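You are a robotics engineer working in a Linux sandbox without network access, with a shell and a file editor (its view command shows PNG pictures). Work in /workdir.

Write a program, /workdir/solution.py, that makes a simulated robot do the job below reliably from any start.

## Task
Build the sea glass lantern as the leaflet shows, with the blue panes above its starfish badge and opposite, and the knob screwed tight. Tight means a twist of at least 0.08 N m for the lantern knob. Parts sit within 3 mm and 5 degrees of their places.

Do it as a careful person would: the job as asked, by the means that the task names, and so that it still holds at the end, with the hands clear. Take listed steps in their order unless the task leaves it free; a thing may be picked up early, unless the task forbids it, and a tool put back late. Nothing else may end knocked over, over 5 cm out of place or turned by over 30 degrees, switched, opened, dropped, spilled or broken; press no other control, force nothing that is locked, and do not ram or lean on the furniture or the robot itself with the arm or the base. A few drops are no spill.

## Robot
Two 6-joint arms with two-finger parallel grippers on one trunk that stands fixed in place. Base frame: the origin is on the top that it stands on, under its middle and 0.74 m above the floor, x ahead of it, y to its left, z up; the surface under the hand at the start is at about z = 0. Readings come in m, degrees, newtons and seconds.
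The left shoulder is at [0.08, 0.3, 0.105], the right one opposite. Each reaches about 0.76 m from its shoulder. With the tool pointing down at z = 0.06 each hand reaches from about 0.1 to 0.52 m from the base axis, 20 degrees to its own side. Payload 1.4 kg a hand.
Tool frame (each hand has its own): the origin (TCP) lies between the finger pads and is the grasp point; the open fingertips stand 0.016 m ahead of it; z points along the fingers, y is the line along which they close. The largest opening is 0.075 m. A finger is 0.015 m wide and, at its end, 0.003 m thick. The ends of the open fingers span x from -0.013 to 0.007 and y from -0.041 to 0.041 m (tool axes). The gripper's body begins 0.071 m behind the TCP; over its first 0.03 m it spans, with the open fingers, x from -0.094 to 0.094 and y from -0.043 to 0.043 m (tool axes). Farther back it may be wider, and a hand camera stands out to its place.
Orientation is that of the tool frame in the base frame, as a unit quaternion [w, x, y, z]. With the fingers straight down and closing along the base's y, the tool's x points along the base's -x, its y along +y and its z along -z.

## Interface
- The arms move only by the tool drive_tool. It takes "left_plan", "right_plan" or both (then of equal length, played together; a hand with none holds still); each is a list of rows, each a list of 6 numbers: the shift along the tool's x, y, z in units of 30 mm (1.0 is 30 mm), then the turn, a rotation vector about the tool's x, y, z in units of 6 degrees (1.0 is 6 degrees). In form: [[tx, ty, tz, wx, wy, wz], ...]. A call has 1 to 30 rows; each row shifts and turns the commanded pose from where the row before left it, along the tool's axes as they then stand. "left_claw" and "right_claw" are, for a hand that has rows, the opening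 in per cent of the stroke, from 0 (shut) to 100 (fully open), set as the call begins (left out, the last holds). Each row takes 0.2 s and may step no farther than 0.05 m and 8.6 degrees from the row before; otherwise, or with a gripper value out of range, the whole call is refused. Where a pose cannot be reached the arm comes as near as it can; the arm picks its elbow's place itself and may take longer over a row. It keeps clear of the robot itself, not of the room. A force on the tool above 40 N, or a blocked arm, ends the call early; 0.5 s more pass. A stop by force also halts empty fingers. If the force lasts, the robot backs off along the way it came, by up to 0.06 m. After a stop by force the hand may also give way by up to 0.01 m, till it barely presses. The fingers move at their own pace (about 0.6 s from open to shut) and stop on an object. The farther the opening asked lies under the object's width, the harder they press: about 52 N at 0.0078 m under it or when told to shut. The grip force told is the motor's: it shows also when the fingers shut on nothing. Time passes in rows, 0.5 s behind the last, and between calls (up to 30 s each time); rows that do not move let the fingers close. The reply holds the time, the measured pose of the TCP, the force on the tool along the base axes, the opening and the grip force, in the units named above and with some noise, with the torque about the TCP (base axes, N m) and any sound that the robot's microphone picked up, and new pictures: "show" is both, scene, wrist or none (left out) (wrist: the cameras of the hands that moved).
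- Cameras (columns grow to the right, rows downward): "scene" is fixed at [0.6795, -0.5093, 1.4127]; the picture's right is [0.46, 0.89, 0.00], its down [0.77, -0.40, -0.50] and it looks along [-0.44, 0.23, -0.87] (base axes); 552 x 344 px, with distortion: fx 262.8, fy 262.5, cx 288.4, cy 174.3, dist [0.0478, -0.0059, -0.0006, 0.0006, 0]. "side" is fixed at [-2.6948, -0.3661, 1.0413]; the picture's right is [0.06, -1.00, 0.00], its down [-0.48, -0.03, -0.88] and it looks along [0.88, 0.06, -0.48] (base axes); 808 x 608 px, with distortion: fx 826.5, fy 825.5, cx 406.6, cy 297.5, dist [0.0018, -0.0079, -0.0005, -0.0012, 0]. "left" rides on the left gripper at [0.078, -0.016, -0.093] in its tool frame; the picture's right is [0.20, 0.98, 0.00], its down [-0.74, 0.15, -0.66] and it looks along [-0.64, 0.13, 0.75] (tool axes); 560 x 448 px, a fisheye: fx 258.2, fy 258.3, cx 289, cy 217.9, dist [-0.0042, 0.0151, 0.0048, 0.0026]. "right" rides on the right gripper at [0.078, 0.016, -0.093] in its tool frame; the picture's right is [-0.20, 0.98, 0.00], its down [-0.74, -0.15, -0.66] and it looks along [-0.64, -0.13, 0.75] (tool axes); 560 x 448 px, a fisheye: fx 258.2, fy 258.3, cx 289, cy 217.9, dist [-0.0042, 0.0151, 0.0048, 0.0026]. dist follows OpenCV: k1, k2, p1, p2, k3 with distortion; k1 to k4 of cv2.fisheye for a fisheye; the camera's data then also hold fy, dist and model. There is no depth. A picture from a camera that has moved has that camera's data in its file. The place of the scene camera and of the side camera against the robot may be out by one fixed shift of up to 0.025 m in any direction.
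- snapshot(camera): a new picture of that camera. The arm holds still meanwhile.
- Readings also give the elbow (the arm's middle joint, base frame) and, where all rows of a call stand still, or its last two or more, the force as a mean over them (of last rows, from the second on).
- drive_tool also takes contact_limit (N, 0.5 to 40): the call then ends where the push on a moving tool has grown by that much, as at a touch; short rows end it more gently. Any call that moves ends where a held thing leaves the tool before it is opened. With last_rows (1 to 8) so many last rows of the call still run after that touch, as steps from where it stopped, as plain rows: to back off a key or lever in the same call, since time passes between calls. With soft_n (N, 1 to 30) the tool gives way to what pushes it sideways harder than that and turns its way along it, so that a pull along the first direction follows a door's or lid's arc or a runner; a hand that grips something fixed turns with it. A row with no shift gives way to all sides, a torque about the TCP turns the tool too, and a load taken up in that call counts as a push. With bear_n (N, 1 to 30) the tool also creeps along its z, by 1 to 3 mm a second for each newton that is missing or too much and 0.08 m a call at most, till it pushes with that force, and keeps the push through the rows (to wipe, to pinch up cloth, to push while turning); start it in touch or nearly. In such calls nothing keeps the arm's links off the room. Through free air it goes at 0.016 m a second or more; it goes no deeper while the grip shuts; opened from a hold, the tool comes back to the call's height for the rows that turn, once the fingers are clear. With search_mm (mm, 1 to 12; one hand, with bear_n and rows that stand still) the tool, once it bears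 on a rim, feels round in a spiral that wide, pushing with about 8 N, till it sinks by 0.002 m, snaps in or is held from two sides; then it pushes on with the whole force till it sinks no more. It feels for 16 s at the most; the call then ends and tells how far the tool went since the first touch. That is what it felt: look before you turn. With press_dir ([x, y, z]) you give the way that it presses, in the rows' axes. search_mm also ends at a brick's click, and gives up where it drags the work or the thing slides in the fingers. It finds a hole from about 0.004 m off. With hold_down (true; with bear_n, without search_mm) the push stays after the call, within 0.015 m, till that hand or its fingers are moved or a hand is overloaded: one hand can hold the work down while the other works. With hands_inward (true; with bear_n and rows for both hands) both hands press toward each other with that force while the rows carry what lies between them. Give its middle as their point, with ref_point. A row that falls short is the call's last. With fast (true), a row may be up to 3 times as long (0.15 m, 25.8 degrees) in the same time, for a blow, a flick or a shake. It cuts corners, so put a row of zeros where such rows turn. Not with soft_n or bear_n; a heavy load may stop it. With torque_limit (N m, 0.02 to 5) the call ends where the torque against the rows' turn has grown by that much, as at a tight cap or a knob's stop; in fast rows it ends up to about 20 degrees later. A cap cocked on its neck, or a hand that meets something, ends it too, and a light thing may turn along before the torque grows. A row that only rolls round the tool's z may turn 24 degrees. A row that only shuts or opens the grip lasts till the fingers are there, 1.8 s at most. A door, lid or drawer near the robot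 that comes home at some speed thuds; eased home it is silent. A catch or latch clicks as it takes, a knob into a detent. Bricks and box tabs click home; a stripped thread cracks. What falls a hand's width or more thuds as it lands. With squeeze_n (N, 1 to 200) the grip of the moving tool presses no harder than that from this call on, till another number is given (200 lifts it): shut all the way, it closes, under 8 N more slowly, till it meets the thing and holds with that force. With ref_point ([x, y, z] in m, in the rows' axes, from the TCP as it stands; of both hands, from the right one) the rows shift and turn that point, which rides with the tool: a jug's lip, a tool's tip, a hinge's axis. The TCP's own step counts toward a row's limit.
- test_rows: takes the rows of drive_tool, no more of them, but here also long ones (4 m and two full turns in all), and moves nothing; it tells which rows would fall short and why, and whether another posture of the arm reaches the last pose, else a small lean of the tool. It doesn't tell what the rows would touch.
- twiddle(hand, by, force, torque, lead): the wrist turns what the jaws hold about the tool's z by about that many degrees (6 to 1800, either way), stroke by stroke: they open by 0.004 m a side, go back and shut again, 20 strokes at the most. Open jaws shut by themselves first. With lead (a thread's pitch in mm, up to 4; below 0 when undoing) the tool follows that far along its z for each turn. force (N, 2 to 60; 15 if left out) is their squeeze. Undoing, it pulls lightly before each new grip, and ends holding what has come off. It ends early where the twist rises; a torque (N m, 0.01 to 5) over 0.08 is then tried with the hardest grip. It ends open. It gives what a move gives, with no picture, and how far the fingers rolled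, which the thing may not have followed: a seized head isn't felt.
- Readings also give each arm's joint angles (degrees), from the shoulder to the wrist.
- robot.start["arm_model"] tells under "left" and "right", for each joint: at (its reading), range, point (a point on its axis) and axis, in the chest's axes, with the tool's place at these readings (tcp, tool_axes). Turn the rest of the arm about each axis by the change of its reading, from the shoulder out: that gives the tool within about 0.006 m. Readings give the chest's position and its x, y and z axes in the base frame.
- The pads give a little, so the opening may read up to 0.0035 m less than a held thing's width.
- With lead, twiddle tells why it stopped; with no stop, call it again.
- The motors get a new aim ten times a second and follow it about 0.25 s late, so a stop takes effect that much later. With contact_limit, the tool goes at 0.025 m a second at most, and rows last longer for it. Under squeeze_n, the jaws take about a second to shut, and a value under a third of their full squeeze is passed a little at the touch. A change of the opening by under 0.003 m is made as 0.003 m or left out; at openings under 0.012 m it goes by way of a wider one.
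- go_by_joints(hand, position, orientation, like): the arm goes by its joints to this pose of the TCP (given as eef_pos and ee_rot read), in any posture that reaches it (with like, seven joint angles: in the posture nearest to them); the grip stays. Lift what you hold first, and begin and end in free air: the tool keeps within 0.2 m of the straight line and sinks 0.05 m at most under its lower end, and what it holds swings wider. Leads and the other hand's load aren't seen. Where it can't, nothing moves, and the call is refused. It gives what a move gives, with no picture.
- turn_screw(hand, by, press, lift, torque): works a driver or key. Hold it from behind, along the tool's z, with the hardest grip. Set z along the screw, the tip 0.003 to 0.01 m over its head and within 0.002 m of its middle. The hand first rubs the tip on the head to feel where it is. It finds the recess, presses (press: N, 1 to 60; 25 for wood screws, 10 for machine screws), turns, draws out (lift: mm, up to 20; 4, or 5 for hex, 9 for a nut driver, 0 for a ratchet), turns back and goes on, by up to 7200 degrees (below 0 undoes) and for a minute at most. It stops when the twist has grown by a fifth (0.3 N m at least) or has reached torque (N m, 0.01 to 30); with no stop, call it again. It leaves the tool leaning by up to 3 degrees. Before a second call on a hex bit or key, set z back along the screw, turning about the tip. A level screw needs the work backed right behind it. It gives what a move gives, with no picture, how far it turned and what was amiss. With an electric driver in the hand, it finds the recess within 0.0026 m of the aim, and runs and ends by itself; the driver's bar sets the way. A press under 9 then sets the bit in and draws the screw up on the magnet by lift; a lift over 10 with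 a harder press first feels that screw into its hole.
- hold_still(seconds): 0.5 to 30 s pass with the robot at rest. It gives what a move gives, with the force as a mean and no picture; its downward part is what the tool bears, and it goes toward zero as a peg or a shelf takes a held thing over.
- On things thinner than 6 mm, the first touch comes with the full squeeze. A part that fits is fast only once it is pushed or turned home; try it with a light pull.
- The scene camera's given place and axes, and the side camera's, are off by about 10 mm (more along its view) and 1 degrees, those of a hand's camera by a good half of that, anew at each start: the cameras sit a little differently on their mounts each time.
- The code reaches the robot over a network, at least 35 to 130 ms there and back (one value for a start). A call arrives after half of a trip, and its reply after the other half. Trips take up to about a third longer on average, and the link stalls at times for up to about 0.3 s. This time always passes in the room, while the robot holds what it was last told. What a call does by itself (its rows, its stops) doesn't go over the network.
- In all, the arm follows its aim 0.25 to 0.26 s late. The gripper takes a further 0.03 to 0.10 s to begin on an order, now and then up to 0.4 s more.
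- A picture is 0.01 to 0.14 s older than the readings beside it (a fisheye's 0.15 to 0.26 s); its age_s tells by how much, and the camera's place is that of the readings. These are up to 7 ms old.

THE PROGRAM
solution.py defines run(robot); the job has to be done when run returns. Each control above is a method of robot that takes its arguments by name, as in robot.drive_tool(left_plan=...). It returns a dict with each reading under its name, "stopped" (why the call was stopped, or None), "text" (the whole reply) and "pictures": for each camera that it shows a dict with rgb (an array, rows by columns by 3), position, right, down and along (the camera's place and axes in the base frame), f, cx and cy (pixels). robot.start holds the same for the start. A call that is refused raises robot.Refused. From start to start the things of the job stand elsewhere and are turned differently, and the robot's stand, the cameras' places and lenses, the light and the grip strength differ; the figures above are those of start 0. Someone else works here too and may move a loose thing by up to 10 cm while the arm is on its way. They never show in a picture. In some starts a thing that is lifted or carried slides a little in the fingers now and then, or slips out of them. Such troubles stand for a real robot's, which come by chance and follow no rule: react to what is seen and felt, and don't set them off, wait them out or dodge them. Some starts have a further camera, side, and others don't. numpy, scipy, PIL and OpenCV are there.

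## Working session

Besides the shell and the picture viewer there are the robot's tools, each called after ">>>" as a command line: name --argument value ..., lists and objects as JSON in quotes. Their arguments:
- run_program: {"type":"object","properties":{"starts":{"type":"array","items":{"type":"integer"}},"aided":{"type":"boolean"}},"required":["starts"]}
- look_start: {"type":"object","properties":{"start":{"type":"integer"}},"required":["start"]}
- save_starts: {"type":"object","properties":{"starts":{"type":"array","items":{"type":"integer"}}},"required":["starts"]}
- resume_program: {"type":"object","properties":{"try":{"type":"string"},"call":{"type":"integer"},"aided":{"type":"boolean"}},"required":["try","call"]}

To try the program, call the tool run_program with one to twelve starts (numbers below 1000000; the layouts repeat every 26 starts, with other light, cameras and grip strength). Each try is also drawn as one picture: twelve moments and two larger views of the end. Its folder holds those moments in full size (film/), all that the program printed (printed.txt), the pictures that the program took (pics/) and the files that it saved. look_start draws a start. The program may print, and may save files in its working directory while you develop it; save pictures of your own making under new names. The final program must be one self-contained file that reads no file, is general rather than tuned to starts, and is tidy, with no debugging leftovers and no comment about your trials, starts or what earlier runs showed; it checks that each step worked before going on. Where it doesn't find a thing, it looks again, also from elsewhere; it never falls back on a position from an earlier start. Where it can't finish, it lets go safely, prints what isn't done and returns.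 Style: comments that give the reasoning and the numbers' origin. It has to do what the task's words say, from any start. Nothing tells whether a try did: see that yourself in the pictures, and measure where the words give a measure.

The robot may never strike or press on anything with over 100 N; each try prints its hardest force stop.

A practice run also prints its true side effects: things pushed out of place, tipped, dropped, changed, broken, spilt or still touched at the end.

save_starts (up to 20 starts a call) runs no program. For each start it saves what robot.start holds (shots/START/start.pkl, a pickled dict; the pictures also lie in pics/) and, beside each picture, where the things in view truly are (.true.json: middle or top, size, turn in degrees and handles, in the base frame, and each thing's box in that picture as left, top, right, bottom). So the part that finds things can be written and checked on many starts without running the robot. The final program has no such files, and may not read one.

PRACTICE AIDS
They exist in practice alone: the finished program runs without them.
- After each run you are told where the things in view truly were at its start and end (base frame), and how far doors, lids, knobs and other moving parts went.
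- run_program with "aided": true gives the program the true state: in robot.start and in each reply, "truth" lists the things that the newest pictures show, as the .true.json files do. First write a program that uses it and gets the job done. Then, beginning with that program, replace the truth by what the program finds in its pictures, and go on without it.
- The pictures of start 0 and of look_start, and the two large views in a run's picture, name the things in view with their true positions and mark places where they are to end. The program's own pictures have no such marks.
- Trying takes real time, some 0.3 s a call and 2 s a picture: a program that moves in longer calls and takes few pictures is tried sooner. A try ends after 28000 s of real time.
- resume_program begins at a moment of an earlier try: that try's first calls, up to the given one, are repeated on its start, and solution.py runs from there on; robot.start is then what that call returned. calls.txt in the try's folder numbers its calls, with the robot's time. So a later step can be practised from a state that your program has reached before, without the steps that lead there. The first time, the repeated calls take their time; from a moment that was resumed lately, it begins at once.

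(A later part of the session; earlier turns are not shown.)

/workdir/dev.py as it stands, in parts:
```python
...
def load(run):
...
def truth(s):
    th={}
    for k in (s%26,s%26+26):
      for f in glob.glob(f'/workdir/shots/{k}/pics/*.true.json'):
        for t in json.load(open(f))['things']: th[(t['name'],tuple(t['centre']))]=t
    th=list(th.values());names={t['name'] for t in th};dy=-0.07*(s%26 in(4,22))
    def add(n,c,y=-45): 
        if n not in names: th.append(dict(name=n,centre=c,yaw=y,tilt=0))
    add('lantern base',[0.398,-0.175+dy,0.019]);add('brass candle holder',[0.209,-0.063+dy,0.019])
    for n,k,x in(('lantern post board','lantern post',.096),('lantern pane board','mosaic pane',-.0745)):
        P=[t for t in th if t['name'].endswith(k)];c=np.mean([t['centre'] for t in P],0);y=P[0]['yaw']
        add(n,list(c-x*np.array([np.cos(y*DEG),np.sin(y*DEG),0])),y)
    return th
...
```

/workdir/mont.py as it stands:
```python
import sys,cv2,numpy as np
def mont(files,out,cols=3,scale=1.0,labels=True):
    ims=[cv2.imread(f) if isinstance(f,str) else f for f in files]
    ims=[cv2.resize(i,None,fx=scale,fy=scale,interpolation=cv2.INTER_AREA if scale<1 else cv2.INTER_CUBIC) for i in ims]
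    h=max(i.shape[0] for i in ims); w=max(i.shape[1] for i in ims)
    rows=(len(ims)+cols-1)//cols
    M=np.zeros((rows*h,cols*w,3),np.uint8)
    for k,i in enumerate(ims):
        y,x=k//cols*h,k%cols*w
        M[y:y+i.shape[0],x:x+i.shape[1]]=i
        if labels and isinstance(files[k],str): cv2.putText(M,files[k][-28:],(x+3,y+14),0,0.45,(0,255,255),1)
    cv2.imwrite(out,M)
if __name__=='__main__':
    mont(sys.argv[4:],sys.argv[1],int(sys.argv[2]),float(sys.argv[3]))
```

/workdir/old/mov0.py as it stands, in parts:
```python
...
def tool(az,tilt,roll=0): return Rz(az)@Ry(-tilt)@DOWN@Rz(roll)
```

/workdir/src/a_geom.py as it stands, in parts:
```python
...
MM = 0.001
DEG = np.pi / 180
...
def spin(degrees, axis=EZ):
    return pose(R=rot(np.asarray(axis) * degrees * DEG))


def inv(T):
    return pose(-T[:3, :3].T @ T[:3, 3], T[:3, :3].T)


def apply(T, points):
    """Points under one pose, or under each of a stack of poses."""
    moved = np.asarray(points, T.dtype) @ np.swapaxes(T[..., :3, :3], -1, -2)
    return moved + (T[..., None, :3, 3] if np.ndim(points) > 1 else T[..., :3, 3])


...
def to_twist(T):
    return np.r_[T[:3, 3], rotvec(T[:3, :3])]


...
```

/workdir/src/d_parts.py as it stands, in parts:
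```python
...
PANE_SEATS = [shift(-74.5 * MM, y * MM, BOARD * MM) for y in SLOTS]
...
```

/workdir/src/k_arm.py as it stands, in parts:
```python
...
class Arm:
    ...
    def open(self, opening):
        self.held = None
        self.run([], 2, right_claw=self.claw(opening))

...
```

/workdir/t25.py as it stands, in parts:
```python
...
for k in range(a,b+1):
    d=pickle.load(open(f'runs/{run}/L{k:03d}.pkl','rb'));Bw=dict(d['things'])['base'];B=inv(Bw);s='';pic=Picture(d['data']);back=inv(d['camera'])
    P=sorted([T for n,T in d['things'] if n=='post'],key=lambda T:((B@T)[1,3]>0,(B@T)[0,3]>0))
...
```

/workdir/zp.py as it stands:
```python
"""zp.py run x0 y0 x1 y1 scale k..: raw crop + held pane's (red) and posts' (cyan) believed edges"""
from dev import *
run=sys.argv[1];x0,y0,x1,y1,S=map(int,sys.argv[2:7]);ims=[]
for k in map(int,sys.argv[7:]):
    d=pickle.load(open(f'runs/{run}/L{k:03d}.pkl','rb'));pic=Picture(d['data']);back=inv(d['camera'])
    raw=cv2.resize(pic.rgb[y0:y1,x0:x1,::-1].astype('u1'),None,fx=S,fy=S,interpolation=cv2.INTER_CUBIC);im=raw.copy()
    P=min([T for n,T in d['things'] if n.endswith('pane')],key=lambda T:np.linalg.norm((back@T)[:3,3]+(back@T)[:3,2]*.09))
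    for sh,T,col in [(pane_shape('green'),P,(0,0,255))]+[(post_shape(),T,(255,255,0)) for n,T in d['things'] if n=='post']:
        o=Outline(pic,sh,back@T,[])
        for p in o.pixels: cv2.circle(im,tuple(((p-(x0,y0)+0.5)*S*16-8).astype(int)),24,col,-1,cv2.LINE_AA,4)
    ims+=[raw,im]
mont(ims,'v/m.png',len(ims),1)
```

```bash
cd /workdir
cat > t28.py <<'EOF'
import json,glob,sys,numpy as np
np.set_printoptions(precision=1,suppress=True,linewidth=200)
R=[]
for f in sorted(glob.glob('runs/%03d_*/cycles.txt'%int(sys.argv[1]))):
    for l in open(f):
        r=json.loads(l);r['start']=f.split('start')[1].split('/')[0];R.append(r)
def lean(r,key):
    """outward lean of near and far post centre along the pane (mm), from truth"""
    s=r.get(key)
    if not s or not s['truth']: return None
    P=[(np.array(c),t) for n,c,y,t in s['truth'] if n=='lantern post']
    B=[(np.array(c),y) for n,c,y,t in s['truth'] if n=='lantern base']
    O=np.array(r['base']);out=[]
    for sy in (-1,1):
        want=O@np.r_[r['side'][0],sy*.048,.075,1]
        c=min(P,key=lambda p:np.linalg.norm(p[0]-want),default=None)
        out.append(None if c is None or np.linalg.norm(c[0]-want)>.02 else (c[0],c[1]))
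    if None in out: return None
    return (np.linalg.norm((out[0][0]-out[1][0])[:2])*1e3-96,out[0][1],out[1][1])
for r in R:
    e=r.get('end');r['lined']=e is not None
    r['bad']=bool(e and (e['miss'][2]>3.5 and e['F'][2]>6))
if __name__=='__main__':
  for v in sorted({r['variant'] for r in R}):
    S=[r for r in R if r['variant']==v];print('variant',v,len(S),'not lined',sum(not r['lined'] for r in S),'bad',sum(r['bad'] for r in S))
  for s in sorted({r['start'] for r in R}):
    print(s,' '.join(''.join('X' if r['bad'] else '.' if r['lined'] else 'n' for r in R if r['start']==s and r['k']==k) for k in (0,1)))
  for r in R:
    if r['bad'] or not r['lined']:
        print(r['start'],r['k'],r['cycle'],'v%d'%r['variant'],np.array(r['offset']),' '.join('%s%s'%(k,np.array(r[k]['miss'][:2])) for k in ('97','93','89','74','70') if k in r),
              '|',' '.join('%s:%.0f/%d/%d'%(k,*lean(r,k)) for k in ('in','70','45','25','end','out') if lean(r,k)),'z%.0f F%.0f'%(r['end']['miss'][2],r['end']['F'][2]) if r['lined'] else '',r.get('trouble','')[:30])
EOF
python t28.py 26
```

```text
variant 0 108 not lined 3 bad 7
variant 1 107 not lined 4 bad 3
variant 2 107 not lined 3 bad 5
137 .................. .....X...X......n.
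139 .................. ........n.........
140 ...............XXn 
141 ......n..........X 
146 .................. ..X.......n...X...
15 .n.X....XXn......n ...X...........X
17 ............X..... ..................
2 .................. n........n........
21 .................. ....X...........X.
23 .................. ..................
137 1 5 v2 [0.2 0.1] 97[-0.2 -0.4] 93[ 0.  -1.6] 89[0.6 0.8] 70[ 1.  -1.3] | in:0/0/0 70:2/2/0 45:3/2/1 25:3/2/2 out:0/0/0 z8 F15 
137 1 9 v0 [-0.6  0.6] 97[-0.1  1.1] 93[-1.7  0.1] 89[0.5 0.9] 70[ 1.5 -0.5] | in:0/0/0 70:1/1/1 45:3/2/1 25:4/2/2 out:-1/0/0 z6 F13 
137 1 16 v1 [-1.2 -0.8] 97[-0.6 -0.5] 93[-1.7 -0.5] 89[-0.4  2.8] | out:0/0/0  
139 1 8 v2 [-1.6 -0.7] 97[-1.8 -0.7] 93[-1.7  0.2] | out:0/0/0  
140 0 15 v0 [-1.8 -1. ] 97[-1.9 -0.7] 93[-4.1 -3.3] 89[-1.7 -1. ] 70[-0.3 -3. ] | in:-1/1/0 70:2/3/0 45:4/5/0 25:4/6/0 end:7/12/2 out:0/0/0 z36 F11 
140 0 16 v1 [0.1 0.2] 97[ 0.5 -0.1] 93[0.7 0.1] 89[ 1.2 -0. ] 74[ 0.4 -0.3] | in:0/0/0 45:3/3/0 25:3/5/0 end:7/12/3 out:-1/0/0 z30 F8 
140 0 17 v2 [-0.   0.3] 97[ 0.6 -0.1] 93[-0.1 -1. ] 89[-0.1 -0.1] 70[-3.2 -0.7] | in:-1/0/0 70:-1/0/0 45:-4/5/0 25:-8/8/0  stopped in row 20 (right hand)
141 0 6 v0 [ 0.1 -0.1] 97[1.8 1.9] |   
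141 0 17 v2 [-1.3 -0.5] 97[-0.7  0.2] 93[-2.6 -2.9] 89[-1.6 -0.8] 70[1.5 0. ] |  z33 F20 
146 1 2 v2 [ 0.1 -0.5] 97[-0.3 -0.9] 93[1.1 1. ] 89[ 0.1 -0.3] 70[ 2.2 -1.4] | in:0/0/0 70:1/2/0 45:2/2/1 25:4/2/2 end:8/4/4 out:0/0/0 z7 F15 
146 1 10 v1 [-1.2  0.3] 97[-1.4 -1.3] 93[-2.2 -0.9] 89[-0.8  1.9] | out:0/0/0  
146 1 14 v2 [ 0.8 -1.5] 97[ 1.3 -1.7] 93[ 0.8 -1.3] 89[ 0.9 -2.8] 70[ 1.9 -1.1] | in:2/2/0 70:2/1/1 45:2/1/1 25:4/2/2 end:7/3/4 out:0/0/0 z7 F14 
15 0 1 v1 [-1.8 -2.2] 97[-0.1  0.6] 93[-0.5  5.3] 89[1.1 6.8] | out:-1/0/0  
15 0 3 v0 [ 0.8 -0.6] 97[ 1.4 -0.1] 93[-1. -1.] 89[3.1 0.3] 70[ 1.3 -0.8] | in:-1/0/1 70:2/2/0 45:2/2/1 25:4/2/2 end:7/3/5 out:0/0/0 z8 F12 
15 0 8 v2 [ 1.1 -0.9] 97[-0.3 -1.4] 93[ 1.3 -1.6] 89[ 1.3 -0.8] 70[ 1.  -0.2] | in:0/1/1 70:2/2/0 45:2/2/1 25:4/2/2 end:7/4/4 out:0/0/0 z10 F13 
15 0 9 v0 [0.4 1. ] 97[1. 1.] 93[-0.5  0.3] 89[-0.1  0.9] 70[0.5 1.1] | in:2/2/0 70:2/2/0 45:2/2/0 25:4/2/2 end:7/4/4 out:-1/0/0 z9 F12 
15 0 10 v1 [-0.5  1.1] 97[-0.8  0.9] 93[-0.   2.4] 89[1.2 5.8] | out:-1/0/0  
15 0 17 v2 [-0.8 -0.1] 97[-1.1 -0.1] 93[-0.3 -0.6] 89[-0.1  4. ] | out:-1/0/0  
15 1 3 v0 [-0.1 -0.3] 97[0.3 0.3] 93[ 0.7 -1.2] 89[-0.2 -0.9] 70[-2.6 -1.4] | in:1/1/0 70:2/2/0 45:3/2/1 25:4/3/2 end:8/4/4 out:-1/0/0 z6 F15 
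15 1 15 v0 [ 0.3 -1. ] 97[ 0.9 -1.6] 93[-0.7 -1.9] 89[ 0.9 -1.5] 70[1.4 2.1] | in:0/0/0 70:0/0/0 45:0/0/0 25:0/0/0 end:5/0/6 z7 F14 the arm cannot go straight the
17 0 12 v0 [ 0.7 -0.3] 97[-0.6 -2. ] 93[ 1.  -0.3] 89[-0.1 -0.4] 70[ 1.2 -0. ] |  z7 F14 
2 1 0 v0 [0.4 1.1] 97[1.2 3.5] | out:0/0/0  
2 1 9 v0 [-1.6 -0.4] 97[-0.8 -0.5] 93[-2.8  1.2] 89[-0.6  1.6] | out:0/0/0  
21 1 4 v1 [-0.5 -0.4] 97[-0.8 -0.3] 93[ 0.1 -1.8] 89[-0.7  0.1] 74[-0.2 -0.3] |  z5 F16 
21 1 16 v1 [ 0.7 -0.9] 97[ 0.3 -0.4] 93[ 0.5 -1.8] 89[ 0.8 -0.8] 74[-0.1 -1.2] |  z7 F15 
```

```bash
cd /workdir; cat > t29.py <<'EOF'
from t28 import *
G=[r for r in R if r['lined'] and not r['bad']];B=[r for r in R if r['bad'] and r['start'] not in('140','141')]
for key in('97','93','89','70'):
    for n,S in(('good',G),('bad',B)):
        M=np.array([r[key]['miss']+r[key]['turn']+r[key]['F'] for r in S if key in r]);M[:,2]-=int(key)
        print(key,n,len(M),'mean',M.mean(0),'sd',M.std(0))
for key in('in','70','45','25','end'):
    L=np.array([lean(r,key)[0] for r in G if lean(r,key)]);print(key,len(L),np.histogram(L,[-9,-1.5,-.5,.5,1.5,2.5,3.5,5,20])[0])
for key in('45','25','end'):
    for n,S in(('good',G),('bad',B)):
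        M=np.array([r[key]['miss']+r[key]['turn']+r[key]['F'] for r in S if key in r])
        print(key,n,len(M),'mean',M.mean(0),'sd',M.std(0))
print(np.sort([r['end']['miss'][2] for r in G])[-25:],np.sort([r['end']['F'][2] for r in G])[-25:])
a=np.array([(r['93']['miss'][1],r['bad']) for r in G+B])
for lo,hi in((-5,-1.5),(-1.5,-1),(-1,-.5),(-.5,0),(0,.5),(.5,1),(1,5)):
    m=(a[:,0]>=lo)&(a[:,0]<hi);print('along93',lo,hi,m.sum(),a[m,1].sum())
a=np.array([(abs(r['93']['miss'][0]),r['bad']) for r in G+B])
for lo,hi in((0,.5),(.5,1),(1,1.5),(1.5,5)):
    m=(a[:,0]>=lo)&(a[:,0]<hi);print('across93',lo,hi,m.sum(),a[m,1].sum())
for r in G:
    if any(lean(r,k) and lean(r,k)[0]>1.6 for k in('in','70','45','25')):
        print(r['start'],r['k'],r['cycle'],'v%d'%r['variant'],' '.join('%s%s'%(k,np.array(r[k]['miss'][:2])) for k in ('97','93','89','74','70') if k in r),
              '|',' '.join('%s:%.0f/%d/%d'%(k,*lean(r,k)) for k in ('in','70','45','25','end','out') if lean(r,k)),'z%.0f F%.0f'%(r['end']['miss'][2],r['end']['F'][2]))
EOF
python t29.py 26
```

```text
97 good 297 mean [ 0.1 -0.2 -0.1  0.5 -0.4  0.  -0.7 -0.2 -1.1] sd [0.9 1.  0.7 0.8 0.5 0.3 2.8 0.7 2.2]
97 bad 12 mean [ 0.2 -0.5 -0.1  0.4 -0.2  0.1  1.   0.   0.2] sd [0.7 1.  0.8 1.1 0.5 0.2 2.8 0.9 2. ]
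93 good 297 mean [-0.  -0.4  0.2 -0.  -0.1  0.  -1.8 -0.4 -1.3] sd [1.  1.3 0.8 0.8 0.5 0.3 1.4 0.5 1.6]
93 bad 12 mean [ 0.1 -0.9 -0.3 -0.2  0.1  0.1 -1.7 -0.4 -1.4] sd [0.9 0.9 0.9 1.  0.5 0.3 1.3 0.6 1.4]
89 good 297 mean [ 0.1 -0.   0.1 -0.6  0.2  0.  -2.1 -0.5 -1.5] sd [1.1 1.3 0.8 0.9 0.5 0.3 1.6 0.5 1.8]
89 bad 12 mean [ 0.6 -0.4 -0.  -0.8  0.3  0.1 -2.6 -0.5 -2.3] sd [0.9 1.  0.5 1.  0.6 0.2 1.2 0.7 1.3]
70 good 197 mean [ 0.1  0.2 -0.8 -0.3  0.1  0.1  3.9  0.9  1.9] sd [0.8 1.2 2.  0.2 0.2 0.3 0.9 0.6 1.4]
70 bad 10 mean [ 0.9 -0.3 -0.2 -0.2 -0.  -0.   3.8  0.9  1.8] sd [1.3 1.1 1.3 0.2 0.2 0.3 0.5 0.8 0.2]
in 197 [  0  21 119  40  17   0   0   0]
70 131 [ 0 13 49 30 39  0  0  0]
45 198 [ 0  4 60 52 77  4  1  0]
25 198 [  0  10  32  49 103   0   4   0]
end 198 [ 0  4 45 76 64  0  3  6]
45 good 297 mean [ 0.2  0.7 44.7 -0.2  0.   0.1  3.9  1.   1.6] sd [0.7 2.7 2.3 0.6 0.2 0.3 0.9 0.7 1.3]
45 bad 12 mean [ 0.6  2.5 45.8  1.3 -0.1 -0.   3.7  0.9  1.4] sd [1.  8.3 2.2 4.2 0.2 0.4 0.6 0.6 0.3]
25 good 297 mean [ 0.2  1.3 25.2 -0.  -0.   0.2  3.8  1.   1.4] sd [0.7 3.  2.4 0.7 0.3 0.4 1.3 0.8 1.8]
25 bad 12 mean [ 0.4  0.6 25.8  0.1 -0.1  0.2  2.   0.6  1.3] sd [0.8 1.2 1.5 0.4 0.2 0.5 2.1 1.  1.4]
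end good 297 mean [ 0.4  1.3 -0.1  0.2 -0.1  0.1  2.8  0.8  1.5] sd [0.6 1.5 1.4 0.4 0.3 0.3 1.6 0.8 1.5]
end bad 12 mean [ 0.8  1.5  7.3  1.  -0.3  0.2 -2.8 -2.2 14. ] sd [0.7 2.7 1.4 0.5 0.3 0.5 1.3 0.6 1.1]
[2.1 2.2 2.2 2.2 2.2 2.2 2.4 2.5 2.5 2.6 2.6 2.6 2.7 3.  3.  3.1 3.2 3.5 3.5 3.6 3.8 3.9 4.2 4.5 4.8] [ 3.   3.2  3.3  3.3  3.4  3.5  3.5  3.6  3.9  4.1  4.2  4.4  4.7  4.7  4.8  4.9  5.   5.4  5.5  5.6  6.   6.7  9.5  9.5 16.9]
along93 -5 -1.5 57 5.0
along93 -1.5 -1 44 2.0
along93 -1 -0.5 45 1.0
along93 -0.5 0 49 1.0
along93 0 0.5 45 2.0
along93 0.5 1 26 0.0
along93 1 5 43 1.0
across93 0 0.5 113 2.0
across93 0.5 1 90 6.0
across93 1 1.5 59 3.0
across93 1.5 5 47 1.0
137 1 3 v0 97[-0.   0.8] 93[0.  1.3] 89[-0.2 -0.8] 70[-0.4 -1.2] | in:0/1/0 70:2/2/0 45:3/2/1 25:2/2/0 end:2/2/0 out:0/0/0 z1 F1
137 1 7 v1 97[ 0.7 -1.4] 93[ 0.6 -1.6] 89[ 1.1 -0.3] 74[ 0.2 -1. ] | in:2/1/0 45:2/2/0 25:2/2/0 end:2/2/0 out:0/0/0 z-1 F1
137 1 8 v2 97[2.2 0.6] 93[2.2 1.6] 89[1.1 1.1] 70[ 1.6 -0.8] | in:0/0/0 70:1/1/1 45:2/2/1 25:2/2/1 end:2/2/0 out:0/0/0 z-0 F1
137 1 10 v1 97[-1.8  0.7] 93[-0.7  0.6] 89[-1.5  2.4] 74[-1.7  0.4] | in:0/0/1 45:1/1/0 25:2/2/0 end:2/2/0 out:-1/0/0 z-1 F1
139 0 3 v0 97[-0.7 -0.1] 93[-1.8 -1.1] 89[-0.  -0.2] 70[-1.1 -1. ] | in:0/0/0 70:1/2/0 45:3/2/1 25:4/2/2 end:1/1/0 out:-1/0/0 z4 F1
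139 1 13 v1 97[1.6 0.5] 93[1.2 0.5] 89[1.6 2.2] 74[1.3 0.1] | in:1/1/1 45:2/2/1 25:2/2/1 end:2/2/1 out:0/0/0 z1 F1
140 0 0 v0 97[-0.6  0.3] 93[-3. -2.] 89[-0.8 -0.1] 70[-1.2  0.1] | in:1/0/2 70:2/1/1 45:2/2/1 25:4/3/2 end:1/1/0 out:0/0/0 z-1 F1
140 0 4 v1 97[-2.  -0.7] 93[-0.1  0.3] 89[-2.4  0.6] 74[-1.4  0.6] | in:-1/0/1 45:2/2/0 25:2/2/0 end:0/1/0 out:0/0/0 z-1 F1
140 0 14 v2 97[-0.2 -0.4] 93[-0.7 -1.7] 89[-2.1 -1.7] 70[-1.1  0.3] | in:1/2/0 70:2/1/1 45:2/2/1 25:2/2/0 end:1/1/0 out:-1/0/0 z1 F1
15 0 11 v2 97[0.6 0.4] 93[2.  2.4] 89[-0.4  1.1] 70[-0.6  0.3] | in:1/1/0 70:2/2/0 45:3/2/1 25:2/2/0 end:2/2/0 out:-1/0/0 z1 F2
15 1 6 v0 97[1.  0.7] 93[ 0.8 -1.2] 89[0.8 0.7] 70[1.4 3.9] | in:0/0/0 70:2/0/2 45:4/0/5 25:4/0/5 end:8/3/6 out:0/0/0 z2 F10
2 0 7 v1 97[ 1.3 -1. ] 93[-0.2 -0.7] 89[ 0.7 -0. ] 74[2.2 0.2] | in:2/2/1 45:2/2/1 25:2/2/0 end:2/2/0 out:-1/0/0 z-1 F1
2 1 4 v1 97[ 0.6 -1.3] 93[ 0.1 -0.7] 89[0.4 0.2] 74[ 0.7 -1.5] | in:1/1/0 45:2/2/1 25:2/2/1 end:2/1/1 out:0/0/0 z-1 F1
2 1 6 v0 97[ 0.3 -0.2] 93[0.2 0.4] 89[ 0.9 -1.5] 70[ 0.9 -1.4] | in:0/1/0 70:2/1/1 45:0/1/0 25:0/1/0 end:0/0/0 out:0/0/0 z1 F1
2 1 15 v0 97[-0.3  0.2] 93[0.1 0.2] 89[1.  1.2] 70[1.7 0. ] | in:1/0/1 70:1/1/1 45:2/1/1 25:2/1/1 end:2/1/0 out:0/0/0 z-1 F1
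23 0 3 v0 97[-0.3 -0.4] 93[-0.  -1.5] 89[ 0.2 -0. ] 70[-0.8 -1.1] | in:1/1/0 70:2/2/0 45:3/2/1 25:4/2/2 end:2/2/0 out:0/0/0 z3 F2
23 0 4 v1 97[0.6 0.7] 93[-0.4 -0.9] 89[0.1 0.2] 74[0.7 0.3] | in:0/0/0 45:2/2/1 25:2/2/1 end:2/1/1 out:0/0/0 z-0 F1
```

```bash
cd /workdir; cat > t30.py <<'EOF'
from t28 import *
def true(r,key):
    s=r.get(key)
    if not s or not s['truth']: return None
    B=[(np.array(c),y) for n,c,y,t in s['truth'] if n=='lantern base']
    if not B: return None
    O=np.array(r['base']);yaw=np.degrees(np.arctan2(O[1,0],O[0,0]));y=np.radians(B[0][1]+90*round((yaw-B[0][1])/90))
    Rz=np.array([[np.cos(y),-np.sin(y),0],[np.sin(y),np.cos(y),0],[0,0,1]])
    loc=lambda c:(np.array(c)-B[0][0])@Rz*1e3+(0,0,19)-(r['side'][0]*1e3,0,0)
    P=[(loc(c),yw,t) for n,c,yw,t in s['truth'] if n.startswith('green')]
    P=[p for p in P if np.hypot(*p[0][:2])<25]
    if not P: return None
    posts=[(loc(c),t) for n,c,yw,t in s['truth'] if n=='lantern post'];o=[]
    for sy in(-48,48):
        m=[p[0][:2]-(0,sy) for p in posts if np.hypot(*(p[0][:2]-(0,sy)))<15];o+=list(m[0]) if m else [np.nan]*2
    return np.r_[P[0][0]-(0,0,79),P[0][2],(P[0][1]-np.degrees(y))%180-90,o]
def believed(r,key):
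    s=r[key];m=np.array(s['miss']);t=np.radians(s['turn']);return m+47*np.array([t[1],-t[0],0])
if __name__=='__main__':
  for st in sorted({r['start'] for r in R}):
    for k in(0,1):
        line=''
        for key in('in','70','45','25','end'):
            M=[np.r_[true(r,key)[:3]-believed(r,key),true(r,key)[[1,6,8]]] for r in R if r['start']==st and r['k']==k and not r['bad'] and true(r,key) is not None]
            if M: m=np.nanmedian(M,0);line+=' %s err(%4.1f %4.1f %4.1f) y %4.1f n %4.1f f %4.1f|'%(key,*m) if key!='70' else ''
        print(st,k,line)
  for r in R:
    if r['bad']:
        print(r['start'],r['k'],r['cycle'],' '.join('%s%s'%(k,true(r,k)[[0,1,4,5,6,7,8]].round(0).astype(int)) for k in('in','70','45','25','end') if true(r,k) is not None))
EOF
python t30.py 26 2>/dev/null
```

```text
137 0  in err(-0.2 -1.9  2.0) y -1.1 n -0.1 f  0.1| 45 err(-0.4 -3.6  2.1) y -2.1 n -1.1 f  0.1| 25 err(-0.1 -4.0  2.1) y -2.1 n -1.5 f  0.1| end err(-0.2 -3.3  2.1) y -1.4 n -0.8 f  0.1|
137 1  in err(-0.6 -2.9  3.1) y -1.4 n -0.1 f  0.1| 45 err(-0.5 -3.3  3.2) y -2.8 n -1.5 f  0.1| 25 err(-0.8 -3.0  3.4) y -2.8 n -1.5 f  0.1| end err(-0.4 -3.1  3.2) y -2.1 n -1.5 f -0.6|
139 0  in err( 0.0 -0.9  1.0) y  0.7 n -0.1 f  0.1| 45 err(-0.0 -1.8  1.1) y -1.8 n -0.8 f  0.1| 25 err(-0.0 -2.6  1.0) y -1.4 n -1.5 f  0.1| end err( 0.1 -1.6  1.1) y -0.7 n -0.1 f  0.1|
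139 1  in err(-0.1 -1.6  1.5) y -0.7 n -0.1 f  0.1| 45 err(-0.4 -2.5  2.5) y -2.1 n -0.1 f  0.1| 25 err(-0.4 -2.0  3.1) y -1.4 n -0.8 f  0.1| end err(-0.4 -2.3  2.8) y -1.4 n -0.8 f  0.1|
140 0  in err(-0.4 -1.6  2.1) y -0.0 n -0.1 f  0.1| 45 err(-0.3 -2.5  2.2) y -2.1 n -0.8 f  0.1| 25 err(-0.1 -3.6  2.0) y -2.1 n -1.5 f  0.1| end err(-0.3 -3.1  2.1) y -1.4 n -0.8 f  0.1|
140 1 
141 0  in err(-0.3 -2.3  2.5) y -1.1 n -0.1 f  0.1| 45 err(-0.8 -3.2  2.7) y -1.8 n -0.8 f  0.1| 25 err(-0.4 -3.6  2.5) y -1.8 n -1.5 f  0.1| end err(-0.4 -2.9  2.7) y -1.4 n -0.8 f  0.1|
141 1 
146 0  in err(-0.5 -1.8  1.9) y -0.7 n -0.1 f  0.1| 45 err(-0.6 -3.0  2.1) y -2.5 n -1.1 f  0.1| 25 err(-0.6 -3.7  2.1) y -2.1 n -1.5 f  0.1| end err(-0.5 -3.0  2.2) y -1.4 n -0.8 f  0.1|
146 1  in err(-0.8 -1.9  2.4) y -0.0 n -0.1 f  0.1| 45 err(-0.7 -2.1  2.3) y -2.1 n -0.8 f  0.1| 25 err(-0.7 -2.2  2.5) y -2.1 n -0.8 f  0.1| end err(-0.7 -2.3  2.3) y -1.4 n -0.8 f  0.1|
15 0  in err(-0.0 -2.6  1.2) y -0.7 n -0.1 f  0.1| 45 err(-0.3 -2.8  1.1) y -1.8 n -0.8 f  0.1| 25 err(-0.5 -3.3  1.0) y -1.8 n -0.8 f  0.1| end err(-0.4 -3.5  0.8) y -1.4 n -0.8 f  0.1|
15 1  in err(-0.2 10.6 64.0) y 11.2 n -0.2 f -0.0| 45 err(-0.7  8.5 65.1) y  9.1 n -0.2 f -0.0| 25 err(-0.7  7.9 66.8) y  8.3 n -0.2 f  0.0| end err(-0.7  8.3 66.3) y  8.0 n -1.6 f  2.8|
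17 0  in err(-0.4 -2.0  2.5) y -0.7 n -0.1 f  0.1| 45 err(-0.4 -2.7  2.7) y -2.1 n -0.8 f  0.1| 25 err(-0.3 -3.7  2.6) y -2.1 n -1.5 f  0.1| end err(-0.4 -3.2  2.7) y -1.4 n -0.8 f  0.1|
17 1  in err(-0.7 -2.1  3.4) y -0.7 n -0.1 f  0.1| 45 err(-0.8 -2.7  3.1) y -2.1 n -0.8 f  0.1| 25 err(-0.7 -2.5  3.1) y -2.1 n -0.8 f  0.1| end err(-0.7 -2.5  3.1) y -1.8 n -0.8 f  0.1|
2 0  in err(-0.5 -2.3  2.4) y -1.4 n -0.1 f  0.1| 45 err(-0.4 -3.8  2.0) y -2.8 n -1.5 f  0.1| 25 err(-0.3 -4.5  2.0) y -2.8 n -1.5 f  0.1| end err(-0.5 -4.0  2.2) y -2.1 n -1.1 f  0.1|
2 1  in err(-0.5 -1.2  1.8) y  0.4 n -0.1 f  0.1| 45 err(-0.8 -1.7  1.8) y -1.4 n -0.1 f  0.1| 25 err(-0.8 -1.9  1.9) y -1.4 n -0.4 f  0.1| end err(-0.9 -1.7  2.0) y -1.4 n -0.8 f  0.1|
21 0  in err(-0.6 -1.6  2.2) y -1.4 n -0.4 f  0.1| 45 err(-1.1 -2.4  2.0) y -1.8 n -0.8 f  0.8| 25 err(-0.9 -2.9  2.0) y -1.4 n -0.8 f  0.4| end err(-1.2 -2.0  2.3) y -0.7 n -0.4 f  0.8|
21 1  in err(-0.6 -1.5  1.6) y -0.0 n -0.1 f  0.1| 45 err(-0.7 -1.9  1.5) y -2.1 n -1.3 f  0.1| 25 err(-0.7 -1.7  1.7) y -1.6 n -0.8 f  0.1| end err(-0.7 -1.8  1.6) y -1.4 n -0.8 f  0.1|
23 0  in err(-0.5 -1.7  2.1) y -0.7 n -0.1 f  0.1| 45 err(-0.7 -3.2  2.1) y -2.1 n -1.5 f  0.1| 25 err(-0.6 -3.8  2.1) y -2.1 n -1.5 f  0.1| end err(-0.6 -3.3  2.1) y -1.4 n -0.8 f  0.1|
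23 1  in err(-0.7 -1.4  2.1) y -0.0 n -0.1 f  0.1| 45 err(-0.7 -1.9  2.0) y -0.7 n -0.1 f  0.1| 25 err(-0.9 -1.7  2.2) y -1.1 n -0.1 f  0.1| end err(-0.8 -1.6  2.0) y -0.7 n -0.1 f  0.1|
137 1 5 in[1 0 0 0 0 0 0] 70[ 1 -4  0  0 -1  0  0] 45[ 1 -4  0  0 -1  0  1] 25[ 1 -4  0  0 -1  0  1] end[ 1 -4  0  0 -3  0  4]
137 1 9 in[-1 -1  1  0  0  0  0] 70[ 1 -4  0  1 -1  0  0] 45[ 1 -4  0  1 -2 -1  1] 25[ 1 -4  0  1 -2  0  1] end[ 1 -4  0  1 -4  0  3]
140 0 15 in[-3 -1  0  1  1  0  0] 70[-2  2  0  1 -2  0  0] 45[-1  5  1  2 -4  0  0] 25[ 1 -1  1  3 -4  0  0] end[  0  -7   1   2 -11   1  -3]
140 0 16 in[  3 -23   0   0   0   0   0] 45[ -3 -23   1   1  -3   0   0] 25[ -1 -18  -1   3  -3   0   0] end[  0 -20  -5   1 -11  -1  -3]
141 0 17 in[-2 -2  0  0  0  0  0] 70[-1  4  0  2 -2  0  0] 45[ 0  6  1  2 -4  0  0] 25[ 4  4  0  2 -5  1  2] end[ 5  5 -1  2 -6  1  5]
146 1 2 in[-1 -1  0  0  0  0  0] 70[ 1 -3  0  1 -1  0  0] 45[ 1 -3  0  1 -1  0  1] 25[ 1 -3  0  1 -2 -1  2] end[ 1 -3  0  1 -4  0  4]
146 1 14 in[ 1 -4  1  0 -1  0  0] 70[ 1 -3  0  1 -1  1  1] 45[ 1 -2  0  1 -1  0  1] 25[ 1 -2  0  0 -1  1  2] end[ 0 -3  0  0 -3  0  4]
15 0 3 in[2 1 0 1 1 0 0] 70[ 1 -4  0  0 -1 -1  1] 45[ 0 -3  0  0 -1 -1  1] 25[ 0 -3  0  0 -1 -1  2] end[ 2 -4 -1  1 -2  0  4]
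15 0 8 in[ 2 -2 -1  0  0  0  0] 70[ 0 -4  0  0 -1  0  0] 45[ 1 -4  0  0 -1 -1  1] 25[-1 -4  0  0 -1 -1  2] end[ 1 -4 -1  0 -3  0  4]
15 0 9 in[-1 -4 -1 -1 -1  0  0] 70[-1 -5 -1 -1 -2  0  0] 45[ 0 -4 -1 -1 -2  0  0] 25[-1 -4 -1 -1 -2  0  1] end[ 1 -4 -1 -1 -4  0  3]
15 1 3 in[-1 -1  0  0  0  1  1] 70[-4 -2  0 -2 -1  1  1] 45[-2 -2  0 -1 -1  1  1] 25[-2 -2  0 -1 -1  1  3] end[-1 -3  0 -1 -3  1  5]
15 1 15 in[ 0 10  0  0  0  0  0] 70[ 0 11 -1  0  0  0  0] 45[ 0 10 -1  0  0  0  0] 25[-1 10  0  0  0  0  0] end[0 6 0 0 0 0 5]
17 0 12 in[ 1 -3  0  1 -1  0  0] 70[ 1 -3  0  1 -1 -1  1] 45[ 1 -3  0  0 -1  0  1] 25[ 1 -2  0  0 -1 -1  2] end[ 0 -3  0  0 -3  0  4]
21 1 4 in[-1  1  0 -1  1  0  0] 45[-1 -3  0 -1 -1  0  1] 25[-1 -3  0 -1 -2  1  2] end[-1 -3  0 -1 -4  0  4]
21 1 16 in[ 0 -1  0  0  0  0  2] 45[-1 -2  0 -1 -1  1  2] 25[-2 -1  0 -1 -1  0  3] end[-1 -2  0 -1 -2  1  5]
```

```bash
cd /workdir; cat > t31.py <<'EOF'
"""t31.py run name a b: believed pose of the nearest such thing in camera axes, and its error against truth (world, less the others' median)"""
from dev import *
np.set_printoptions(precision=1)
run,name,a,b=sys.argv[1],sys.argv[2],int(sys.argv[3]),int(sys.argv[4])
MID={'pane':47,'post':61,'base':19,'frame':5,'roof':30.5,'holder':11,'candle':29,'knob':15}
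first=None
for k in range(a,b+1):
    d=pickle.load(open(f'runs/{run}/L{k:03d}.pkl','rb'));tr=d['truth'];tr=tr['things'] if isinstance(tr,dict) else tr
    C=d['camera'];tool=C@inv(d['mount'])
    E={}
    for i,(n,T) in enumerate(d['things']):
        m=MID.get(n.split()[-1])
        if m is None: continue
        p=apply(T,[0,0,m*MM]);c=[np.array(t['centre']) for t in tr if t['name'].endswith(n.split()[-1])]
        c=min(c,key=lambda c:np.linalg.norm(c-p),default=None)
        if c is not None and np.linalg.norm(c-p)<.03: E[i]=(c-p)/MM
    i=min([i for i,(n,T) in enumerate(d['things']) if n.endswith(name)],key=lambda i:np.linalg.norm(apply(d['things'][i][1],[0,0,.06])-tool[:3,3]))
    T=d['things'][i][1];rest=[e for j,e in E.items() if j!=i]
    L=inv(C)@T
    if first is None or d['opening']>.01: first=L
    print(k,d['call'],'open %.0f'%(d['opening']/MM),'drift',to_twist(inv(first)@L)/np.repeat([MM,DEG],3),'eye',inv(L)[:3,3]/MM,'err',(E[i]-np.median(rest,0))@T[:3,:3] if i in E and rest else None,len(rest))
EOF
for s in 2 17; do n=$(grep -A12 -m1 "choose green" runs/026_start$s/log.txt | grep -m1 -o "L[0-9]*" | tr -d L); python t31.py 026_start$s pane $n $((n+12)); done
```

```text
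60 171 open 22 drift [0. 0. 0. 0. 0. 0.] eye [-132.2   -2.3  184.3] err [-1.4  4.3  1.6] 13
61 172 open 22 drift [0. 0. 0. 0. 0. 0.] eye [-130.1   16.   146.4] err [-2.6  4.4  2.1] 13
62 175 open 3 drift [-17.3   1.   20.1   0.2   1.7  -0.1] eye [-116.6   15.4  122.8] err [-2.1  4.9  1. ] 13
63 177 open 3 drift [-17.3   0.8  20.    0.2   1.8  -0.1] eye [-116.7   15.5  122.8] err [-0.1  0.1  1.7] 13
64 178 open 3 drift [-17.2   0.8  19.9   0.2   1.9  -0.1] eye [-117.    15.6  122.7] err [-0.1  0.3  1.6] 13
65 188 open 3 drift [-17.2   0.8  19.8   0.2   1.9  -0.1] eye [-117.2   15.7  122.7] err [-0.3 -0.2  1.7] 13
66 189 open 3 drift [-17.2   0.8  19.7   0.2   2.   -0. ] eye [-117.3   15.7  122.7] err [-1.7 -0.2  2. ] 13
67 190 open 3 drift [-17.1   0.8  19.7   0.3   2.   -0. ] eye [-117.4   15.8  122.6] err [-1.6  0.1  2. ] 13
68 191 open 3 drift [-17.1   0.7  19.6   0.3   2.   -0. ] eye [-117.5   15.8  122.6] err [-2.1 -0.3  1.6] 12
69 192 open 3 drift [-17.1   0.7  19.6   0.3   2.   -0. ] eye [-117.5   15.8  122.6] err [-1.5  0.4  1.4] 12
70 194 open 3 drift [-17.    0.7  19.6   0.3   2.1  -0. ] eye [-117.6   15.8  122.6] err [-0.7  0.1  1.4] 13
71 195 open 3 drift [-17.    0.7  19.5   0.3   2.1  -0. ] eye [-117.7   15.9  122.6] err [-0.4  0.5  1.5] 13
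72 206 open 3 drift [-17.    0.7  19.4   0.3   2.1  -0. ] eye [-117.8   15.9  122.6] err [-0.6  0.4  1.6] 13
51 122 open 22 drift [0. 0. 0. 0. 0. 0.] eye [-132.3   14.1  188.5] err None 12
52 123 open 22 drift [0. 0. 0. 0. 0. 0.] eye [-117.2   14.4  164.1] err None 12
53 127 open 3 drift [-14.4  -0.7  25.1  -0.2   1.7  -0.4] eye [-107.1   13.9  135.9] err None 12
54 129 open 3 drift [-14.4  -0.9  25.2  -0.2   1.7  -0.4] eye [-106.9   14.1  135.8] err [-2.9  1.2  2.5] 12
55 130 open 3 drift [-14.4  -0.9  25.3  -0.2   1.7  -0.3] eye [-106.9   14.2  135.8] err [-2.7  0.3  2.8] 12
56 135 open 3 drift [-14.4  -0.9  25.3  -0.2   1.6  -0.3] eye [-106.8   14.3  135.8] err [-3.8  0.3  2.3] 12
57 136 open 3 drift [-14.4  -0.9  25.3  -0.2   1.6  -0.3] eye [-106.8   14.3  135.8] err [-4.4  0.5  2.8] 12
58 137 open 3 drift [-14.4  -0.9  25.3  -0.1   1.6  -0.3] eye [-106.8   14.4  135.9] err [-4.4  0.4  2.5] 12
59 138 open 3 drift [-14.4  -0.9  25.3  -0.1   1.6  -0.3] eye [-106.9   14.4  135.9] err [-4.5 -0.1  2.6] 12
60 139 open 3 drift [-14.4  -0.9  25.3  -0.1   1.6  -0.3] eye [-106.9   14.4  135.9] err [-3.7  0.5  2.6] 11
61 141 open 3 drift [-14.4  -0.9  25.3  -0.1   1.6  -0.3] eye [-106.8   14.4  135.9] err [-2.7  0.8  2.8] 11
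62 142 open 3 drift [-14.4  -0.9  25.3  -0.1   1.6  -0.3] eye [-106.8   14.4  135.9] err [-3.   0.9  2.8] 11
63 151 open 3 drift [-14.4  -0.9  25.3  -0.1   1.6  -0.3] eye [-106.8   14.4  135.9] err [-3.   0.4  2.3] 11
```

```bash
cd /workdir; cat > t32.py <<'EOF'
"""t32.py run: believed pose of each pane on its board, per look (mm, deg); and tool height over the board"""
from dev import *
np.set_printoptions(precision=1)
run=sys.argv[1];last=None
for f in sorted(glob.glob(f'runs/{run}/L*.pkl'))[6:int(sys.argv[2])]:
    d=pickle.load(open(f,'rb'));B=inv(dict(d['things'])['pane board']);row=[]
    for (n,T),S in zip([t for t in d['things'] if t[0].endswith('pane')],PANE_SEATS):
        L=B@T;L=max([L,L@spin(180)],key=lambda L:L[0,0]);e=to_twist(inv(S)@L)/np.repeat([MM,DEG],3)
        row.append(e[:5] if np.abs(e[:3]).max()<40 else np.zeros(5))
    row=np.array(row)
    if last is None or np.abs(row-last).max()>.5: print(f[-7:-4],'w%2.0f'%(d['opening']/MM),*['(%4.1f %4.1f %4.1f|%4.1f %4.1f)'%tuple(r) for r in row]);last=row
EOF
python t32.py 026_start2 64;python t32.py 026_start17 56; python t32.py 026_start146 58
```

```text
007 w42 (-1.9  1.8  0.4|-5.1 -2.4) (-1.7  0.5  0.3|-4.1 -4.1) ( 1.4  0.4  0.4|-0.6 -0.2) ( 3.1 -0.4 -0.6| 0.4 -1.4)
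023 w17 (-2.0  1.8  0.4|-5.2 -2.4) (-1.6  0.5  0.3|-4.2 -4.1) ( 1.5  0.4  0.5|-0.6 -0.1) ( 3.0 -0.6 -0.7|-0.2 -1.3)
036 w17 (-2.5  1.8  0.4|-5.4 -2.5) (-1.6  0.3  0.5|-4.0 -4.6) ( 1.4  0.5  0.2|-0.6 -0.3) ( 2.9 -0.2 -0.6|-0.3 -1.0)
037 w17 (-2.5  1.8  0.4|-5.4 -2.5) (-2.1  0.5  0.3|-3.8 -4.4) ( 1.3  0.6  0.2|-0.7 -0.2) ( 2.9 -0.2 -0.6|-0.3 -1.0)
040 w22 (-2.5  1.9  0.5|-5.5 -2.6) (-6.0  2.8 -0.3| 0.3 -1.4) ( 1.4  0.9  0.1|-0.4 -0.3) ( 2.8 -0.1 -0.5|-0.3 -0.9)
041 w22 (-2.6  1.9  0.5|-5.5 -2.6) (-4.2  2.9  0.1| 0.3 -1.5) ( 1.0  1.4  0.0|-0.3 -0.2) ( 2.6 -0.1 -0.4|-0.4 -0.9)
042 w 4 (-2.6  1.8  0.5|-5.5 -2.6) (-1.7  1.9 20.2|-0.3  0.7) ( 0.9  1.5 -0.0|-0.2 -0.2) ( 2.6 -0.2 -0.4|-0.4 -0.8)
043 w 4 (-2.6  1.8  0.5|-5.5 -2.6) ( 0.0  0.0  0.0| 0.0  0.0) ( 0.8  1.5 -0.0|-0.2 -0.2) ( 2.5 -0.2 -0.4|-0.4 -0.8)
050 w22 (-2.8  1.9  0.6|-5.5 -2.5) ( 0.0  0.0  0.0| 0.0  0.0) ( 0.8  1.7 -0.1|-0.2 -0.3) (-3.1  2.5 -0.1| 0.6 -0.1)
051 w22 (-2.7  1.9  0.6|-5.5 -2.5) ( 0.0  0.0  0.0| 0.0  0.0) ( 0.7  1.7 -0.1|-0.1 -0.3) (-1.6  2.4  0.5| 0.5 -0.3)
052 w 3 (-2.7  1.8  0.6|-5.5 -2.5) ( 0.0  0.0  0.0| 0.0  0.0) ( 0.7  1.8 -0.1|-0.1 -0.2) (-0.2  1.4 19.9|-0.2 -0.2)
053 w 3 (-2.7  1.8  0.6|-5.5 -2.5) ( 0.0  0.0  0.0| 0.0  0.0) ( 0.7  1.8 -0.1|-0.1 -0.3) ( 0.0  0.0  0.0| 0.0  0.0)
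060 w22 (-0.7  2.7 -2.4| 0.2  0.4) ( 0.0  0.0  0.0| 0.0  0.0) ( 0.8  1.7 -0.1|-0.1 -0.3) ( 0.0  0.0  0.0| 0.0  0.0)
061 w22 (-1.9  2.7 -2.9| 0.3  0.6) ( 0.0  0.0  0.0| 0.0  0.0) ( 0.8  1.8 -0.1|-0.1 -0.3) ( 0.0  0.0  0.0| 0.0  0.0)
062 w 3 ( 0.9  1.2 18.2|-0.1 -0.4) ( 0.0  0.0  0.0| 0.0  0.0) ( 0.8  1.8 -0.1|-0.1 -0.3) ( 0.0  0.0  0.0| 0.0  0.0)
063 w 3 ( 0.0  0.0  0.0| 0.0  0.0) ( 0.0  0.0  0.0| 0.0  0.0) ( 0.9  1.8 -0.1|-0.1 -0.4) ( 0.0  0.0  0.0| 0.0  0.0)
007 w42 (-0.1 -0.2 -0.0| 1.0  0.7) ( 0.6 -0.5  0.0|-0.7 -0.9) ( 1.0 -0.0  0.1| 0.8 -2.4) (-0.3 -0.3  0.0| 0.2 -1.1)
034 w42 (-0.4 -0.3 -0.1| 0.8  0.8) ( 0.3 -0.4 -0.1|-0.6 -0.8) ( 0.6  0.2  0.0| 1.1 -1.8) (-0.3 -0.4 -0.1|-0.0 -0.8)
035 w22 (-0.2 -0.6 -0.3| 0.5  0.6) (-3.9 -0.4 -1.5| 0.1  0.3) ( 0.6  0.3  0.1| 1.1 -1.7) (-0.3 -0.4 -0.1|-0.2 -0.8)
036 w22 (-0.2 -0.7 -0.4| 0.4  0.4) (-1.4 -0.5 -0.4| 0.1 -0.0) ( 0.6  0.2  0.2| 1.2 -1.6) (-0.3 -0.4 -0.1|-0.3 -0.7)
037 w 3 (-0.2 -0.8 -0.4| 0.3  0.4) ( 0.2 -2.8 18.9|-0.9 -0.5) ( 0.6  0.3  0.2| 1.3 -1.5) (-0.2 -0.4 -0.1|-0.3 -0.6)
038 w 3 (-0.2 -0.8 -0.4| 0.3  0.4) ( 0.0  0.0  0.0| 0.0  0.0) ( 0.6  0.3  0.2| 1.3 -1.5) (-0.3 -0.4 -0.1|-0.3 -0.6)
043 w22 (-0.2 -0.7 -0.5| 0.3  0.4) ( 0.0  0.0  0.0| 0.0  0.0) ( 0.5  0.3  0.3| 1.3 -1.5) (-0.2 -1.1  2.7| 0.2  0.7)
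044 w22 (-0.4 -0.7 -0.5| 0.3  0.5) ( 0.0  0.0  0.0| 0.0  0.0) ( 0.4  0.3  0.2| 1.3 -1.4) ( 0.6 -0.0  2.4| 0.4  0.2)
045 w 3 (-0.4 -0.7 -0.5| 0.3  0.5) ( 0.0  0.0  0.0| 0.0  0.0) ( 0.3  0.3  0.2| 1.3 -1.4) ( 1.7 -1.4 24.2|-0.1 -0.3)
046 w 3 (-0.4 -0.7 -0.5| 0.3  0.4) ( 0.0  0.0  0.0| 0.0  0.0) ( 0.4  0.3  0.2| 1.3 -1.4) ( 0.0  0.0  0.0| 0.0  0.0)
051 w22 (-3.7 -1.3 -1.7|-0.0  0.3) ( 0.0  0.0  0.0| 0.0  0.0) ( 0.4  0.3  0.2| 1.3 -1.3) ( 0.0  0.0  0.0| 0.0  0.0)
052 w22 (-6.0 -1.1 -2.5| 0.1  0.9) ( 0.0  0.0  0.0| 0.0  0.0) ( 0.3  0.3  0.2| 1.3 -1.3) ( 0.0  0.0  0.0| 0.0  0.0)
053 w 3 (-0.2 -4.6 17.9|-0.6 -0.9) ( 0.0  0.0  0.0| 0.0  0.0) ( 0.3  0.4  0.2| 1.4 -1.3) ( 0.0  0.0  0.0| 0.0  0.0)
054 w 3 ( 0.0  0.0  0.0| 0.0  0.0) ( 0.0  0.0  0.0| 0.0  0.0) ( 0.4  0.4  0.3| 1.4 -1.4) ( 0.0  0.0  0.0| 0.0  0.0)
007 w42 (-4.2 -0.2  0.5| 1.1  0.6) ( 0.5  0.4  0.1|-0.6  0.1) (-0.4  0.3  0.1|-0.6 -0.4) ( 0.8 -0.3  0.0| 0.5  0.2)
033 w17 (-4.5 -0.3  0.5| 1.2  0.6) ( 0.3  0.5  0.1|-0.6  0.0) (-0.4  0.6  0.1|-0.7 -0.4) ( 0.8 -0.4  0.1|-0.0 -0.0)
036 w22 (-4.6 -0.2  0.5| 1.2  0.6) (-3.2  6.4 -3.2|-0.2  0.3) ( 0.1  0.8  0.2|-0.6 -0.5) ( 0.8 -0.5  0.0|-0.2 -0.1)
037 w22 (-4.7 -0.4  0.1| 0.4  0.3) (-1.2  5.6 -1.7|-0.3  0.1) ( 0.1  0.7  0.3|-0.7 -0.5) ( 0.8 -0.5  0.1|-0.3 -0.0)
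038 w 3 (-4.4 -0.5  0.3| 0.4  0.1) (-0.5  0.6 21.1|-0.9 -0.2) (-0.1  1.0  0.2|-0.6 -0.4) ( 0.6 -0.5  0.1|-0.3  0.0)
039 w 3 (-4.5 -0.5  0.2| 0.4  0.1) ( 0.0  0.0  0.0| 0.0  0.0) (-0.1  1.0  0.2|-0.6 -0.4) ( 0.6 -0.5  0.1|-0.3  0.0)
046 w22 (-4.4 -0.7  0.2| 0.4  0.1) ( 0.0  0.0  0.0| 0.0  0.0) ( 0.1  0.7  0.2|-0.6 -0.5) (-2.6 -1.2 -3.1|-0.6 -2.1)
047 w22 (-4.6 -1.1  0.4| 0.4  0.2) ( 0.0  0.0  0.0| 0.0  0.0) ( 0.1  0.5  0.2|-0.6 -0.5) (-7.7 -0.8 -0.6|-0.5 -0.9)
048 w 3 (-4.4 -1.0  0.4| 0.4  0.1) ( 0.0  0.0  0.0| 0.0  0.0) (-0.2  0.8  0.1|-0.5 -0.4) (-1.1  1.2 20.8|-0.4 -1.1)
049 w 3 (-4.4 -1.0  0.4| 0.4  0.1) ( 0.0  0.0  0.0| 0.0  0.0) (-0.2  0.8  0.1|-0.5 -0.4) ( 0.0  0.0  0.0| 0.0  0.0)
056 w22 (-5.7  4.1 -4.3| 0.2  0.3) ( 0.0  0.0  0.0| 0.0  0.0) ( 0.1  0.7  0.1|-0.5 -0.5) ( 0.0  0.0  0.0| 0.0  0.0)
057 w22 (-6.5  4.1 -3.9| 0.4  0.5) ( 0.0  0.0  0.0| 0.0  0.0) ( 0.1  0.7  0.1|-0.6 -0.5) ( 0.0  0.0  0.0| 0.0  0.0)
058 w 3 (-0.1  1.5 18.8|-0.2 -1.1) ( 0.0  0.0  0.0| 0.0  0.0) ( 0.1  0.8  0.1|-0.6 -0.5) ( 0.0  0.0  0.0| 0.0  0.0)
```

```bash
cd /workdir; python zp.py 026_start17 215 0 345 290 3 52 54; python - <<'EOF'
import cv2
a=cv2.imread('/workdir/v/m.png');print(a.shape)
EOF
```

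```text
(870, 1560, 3)
```

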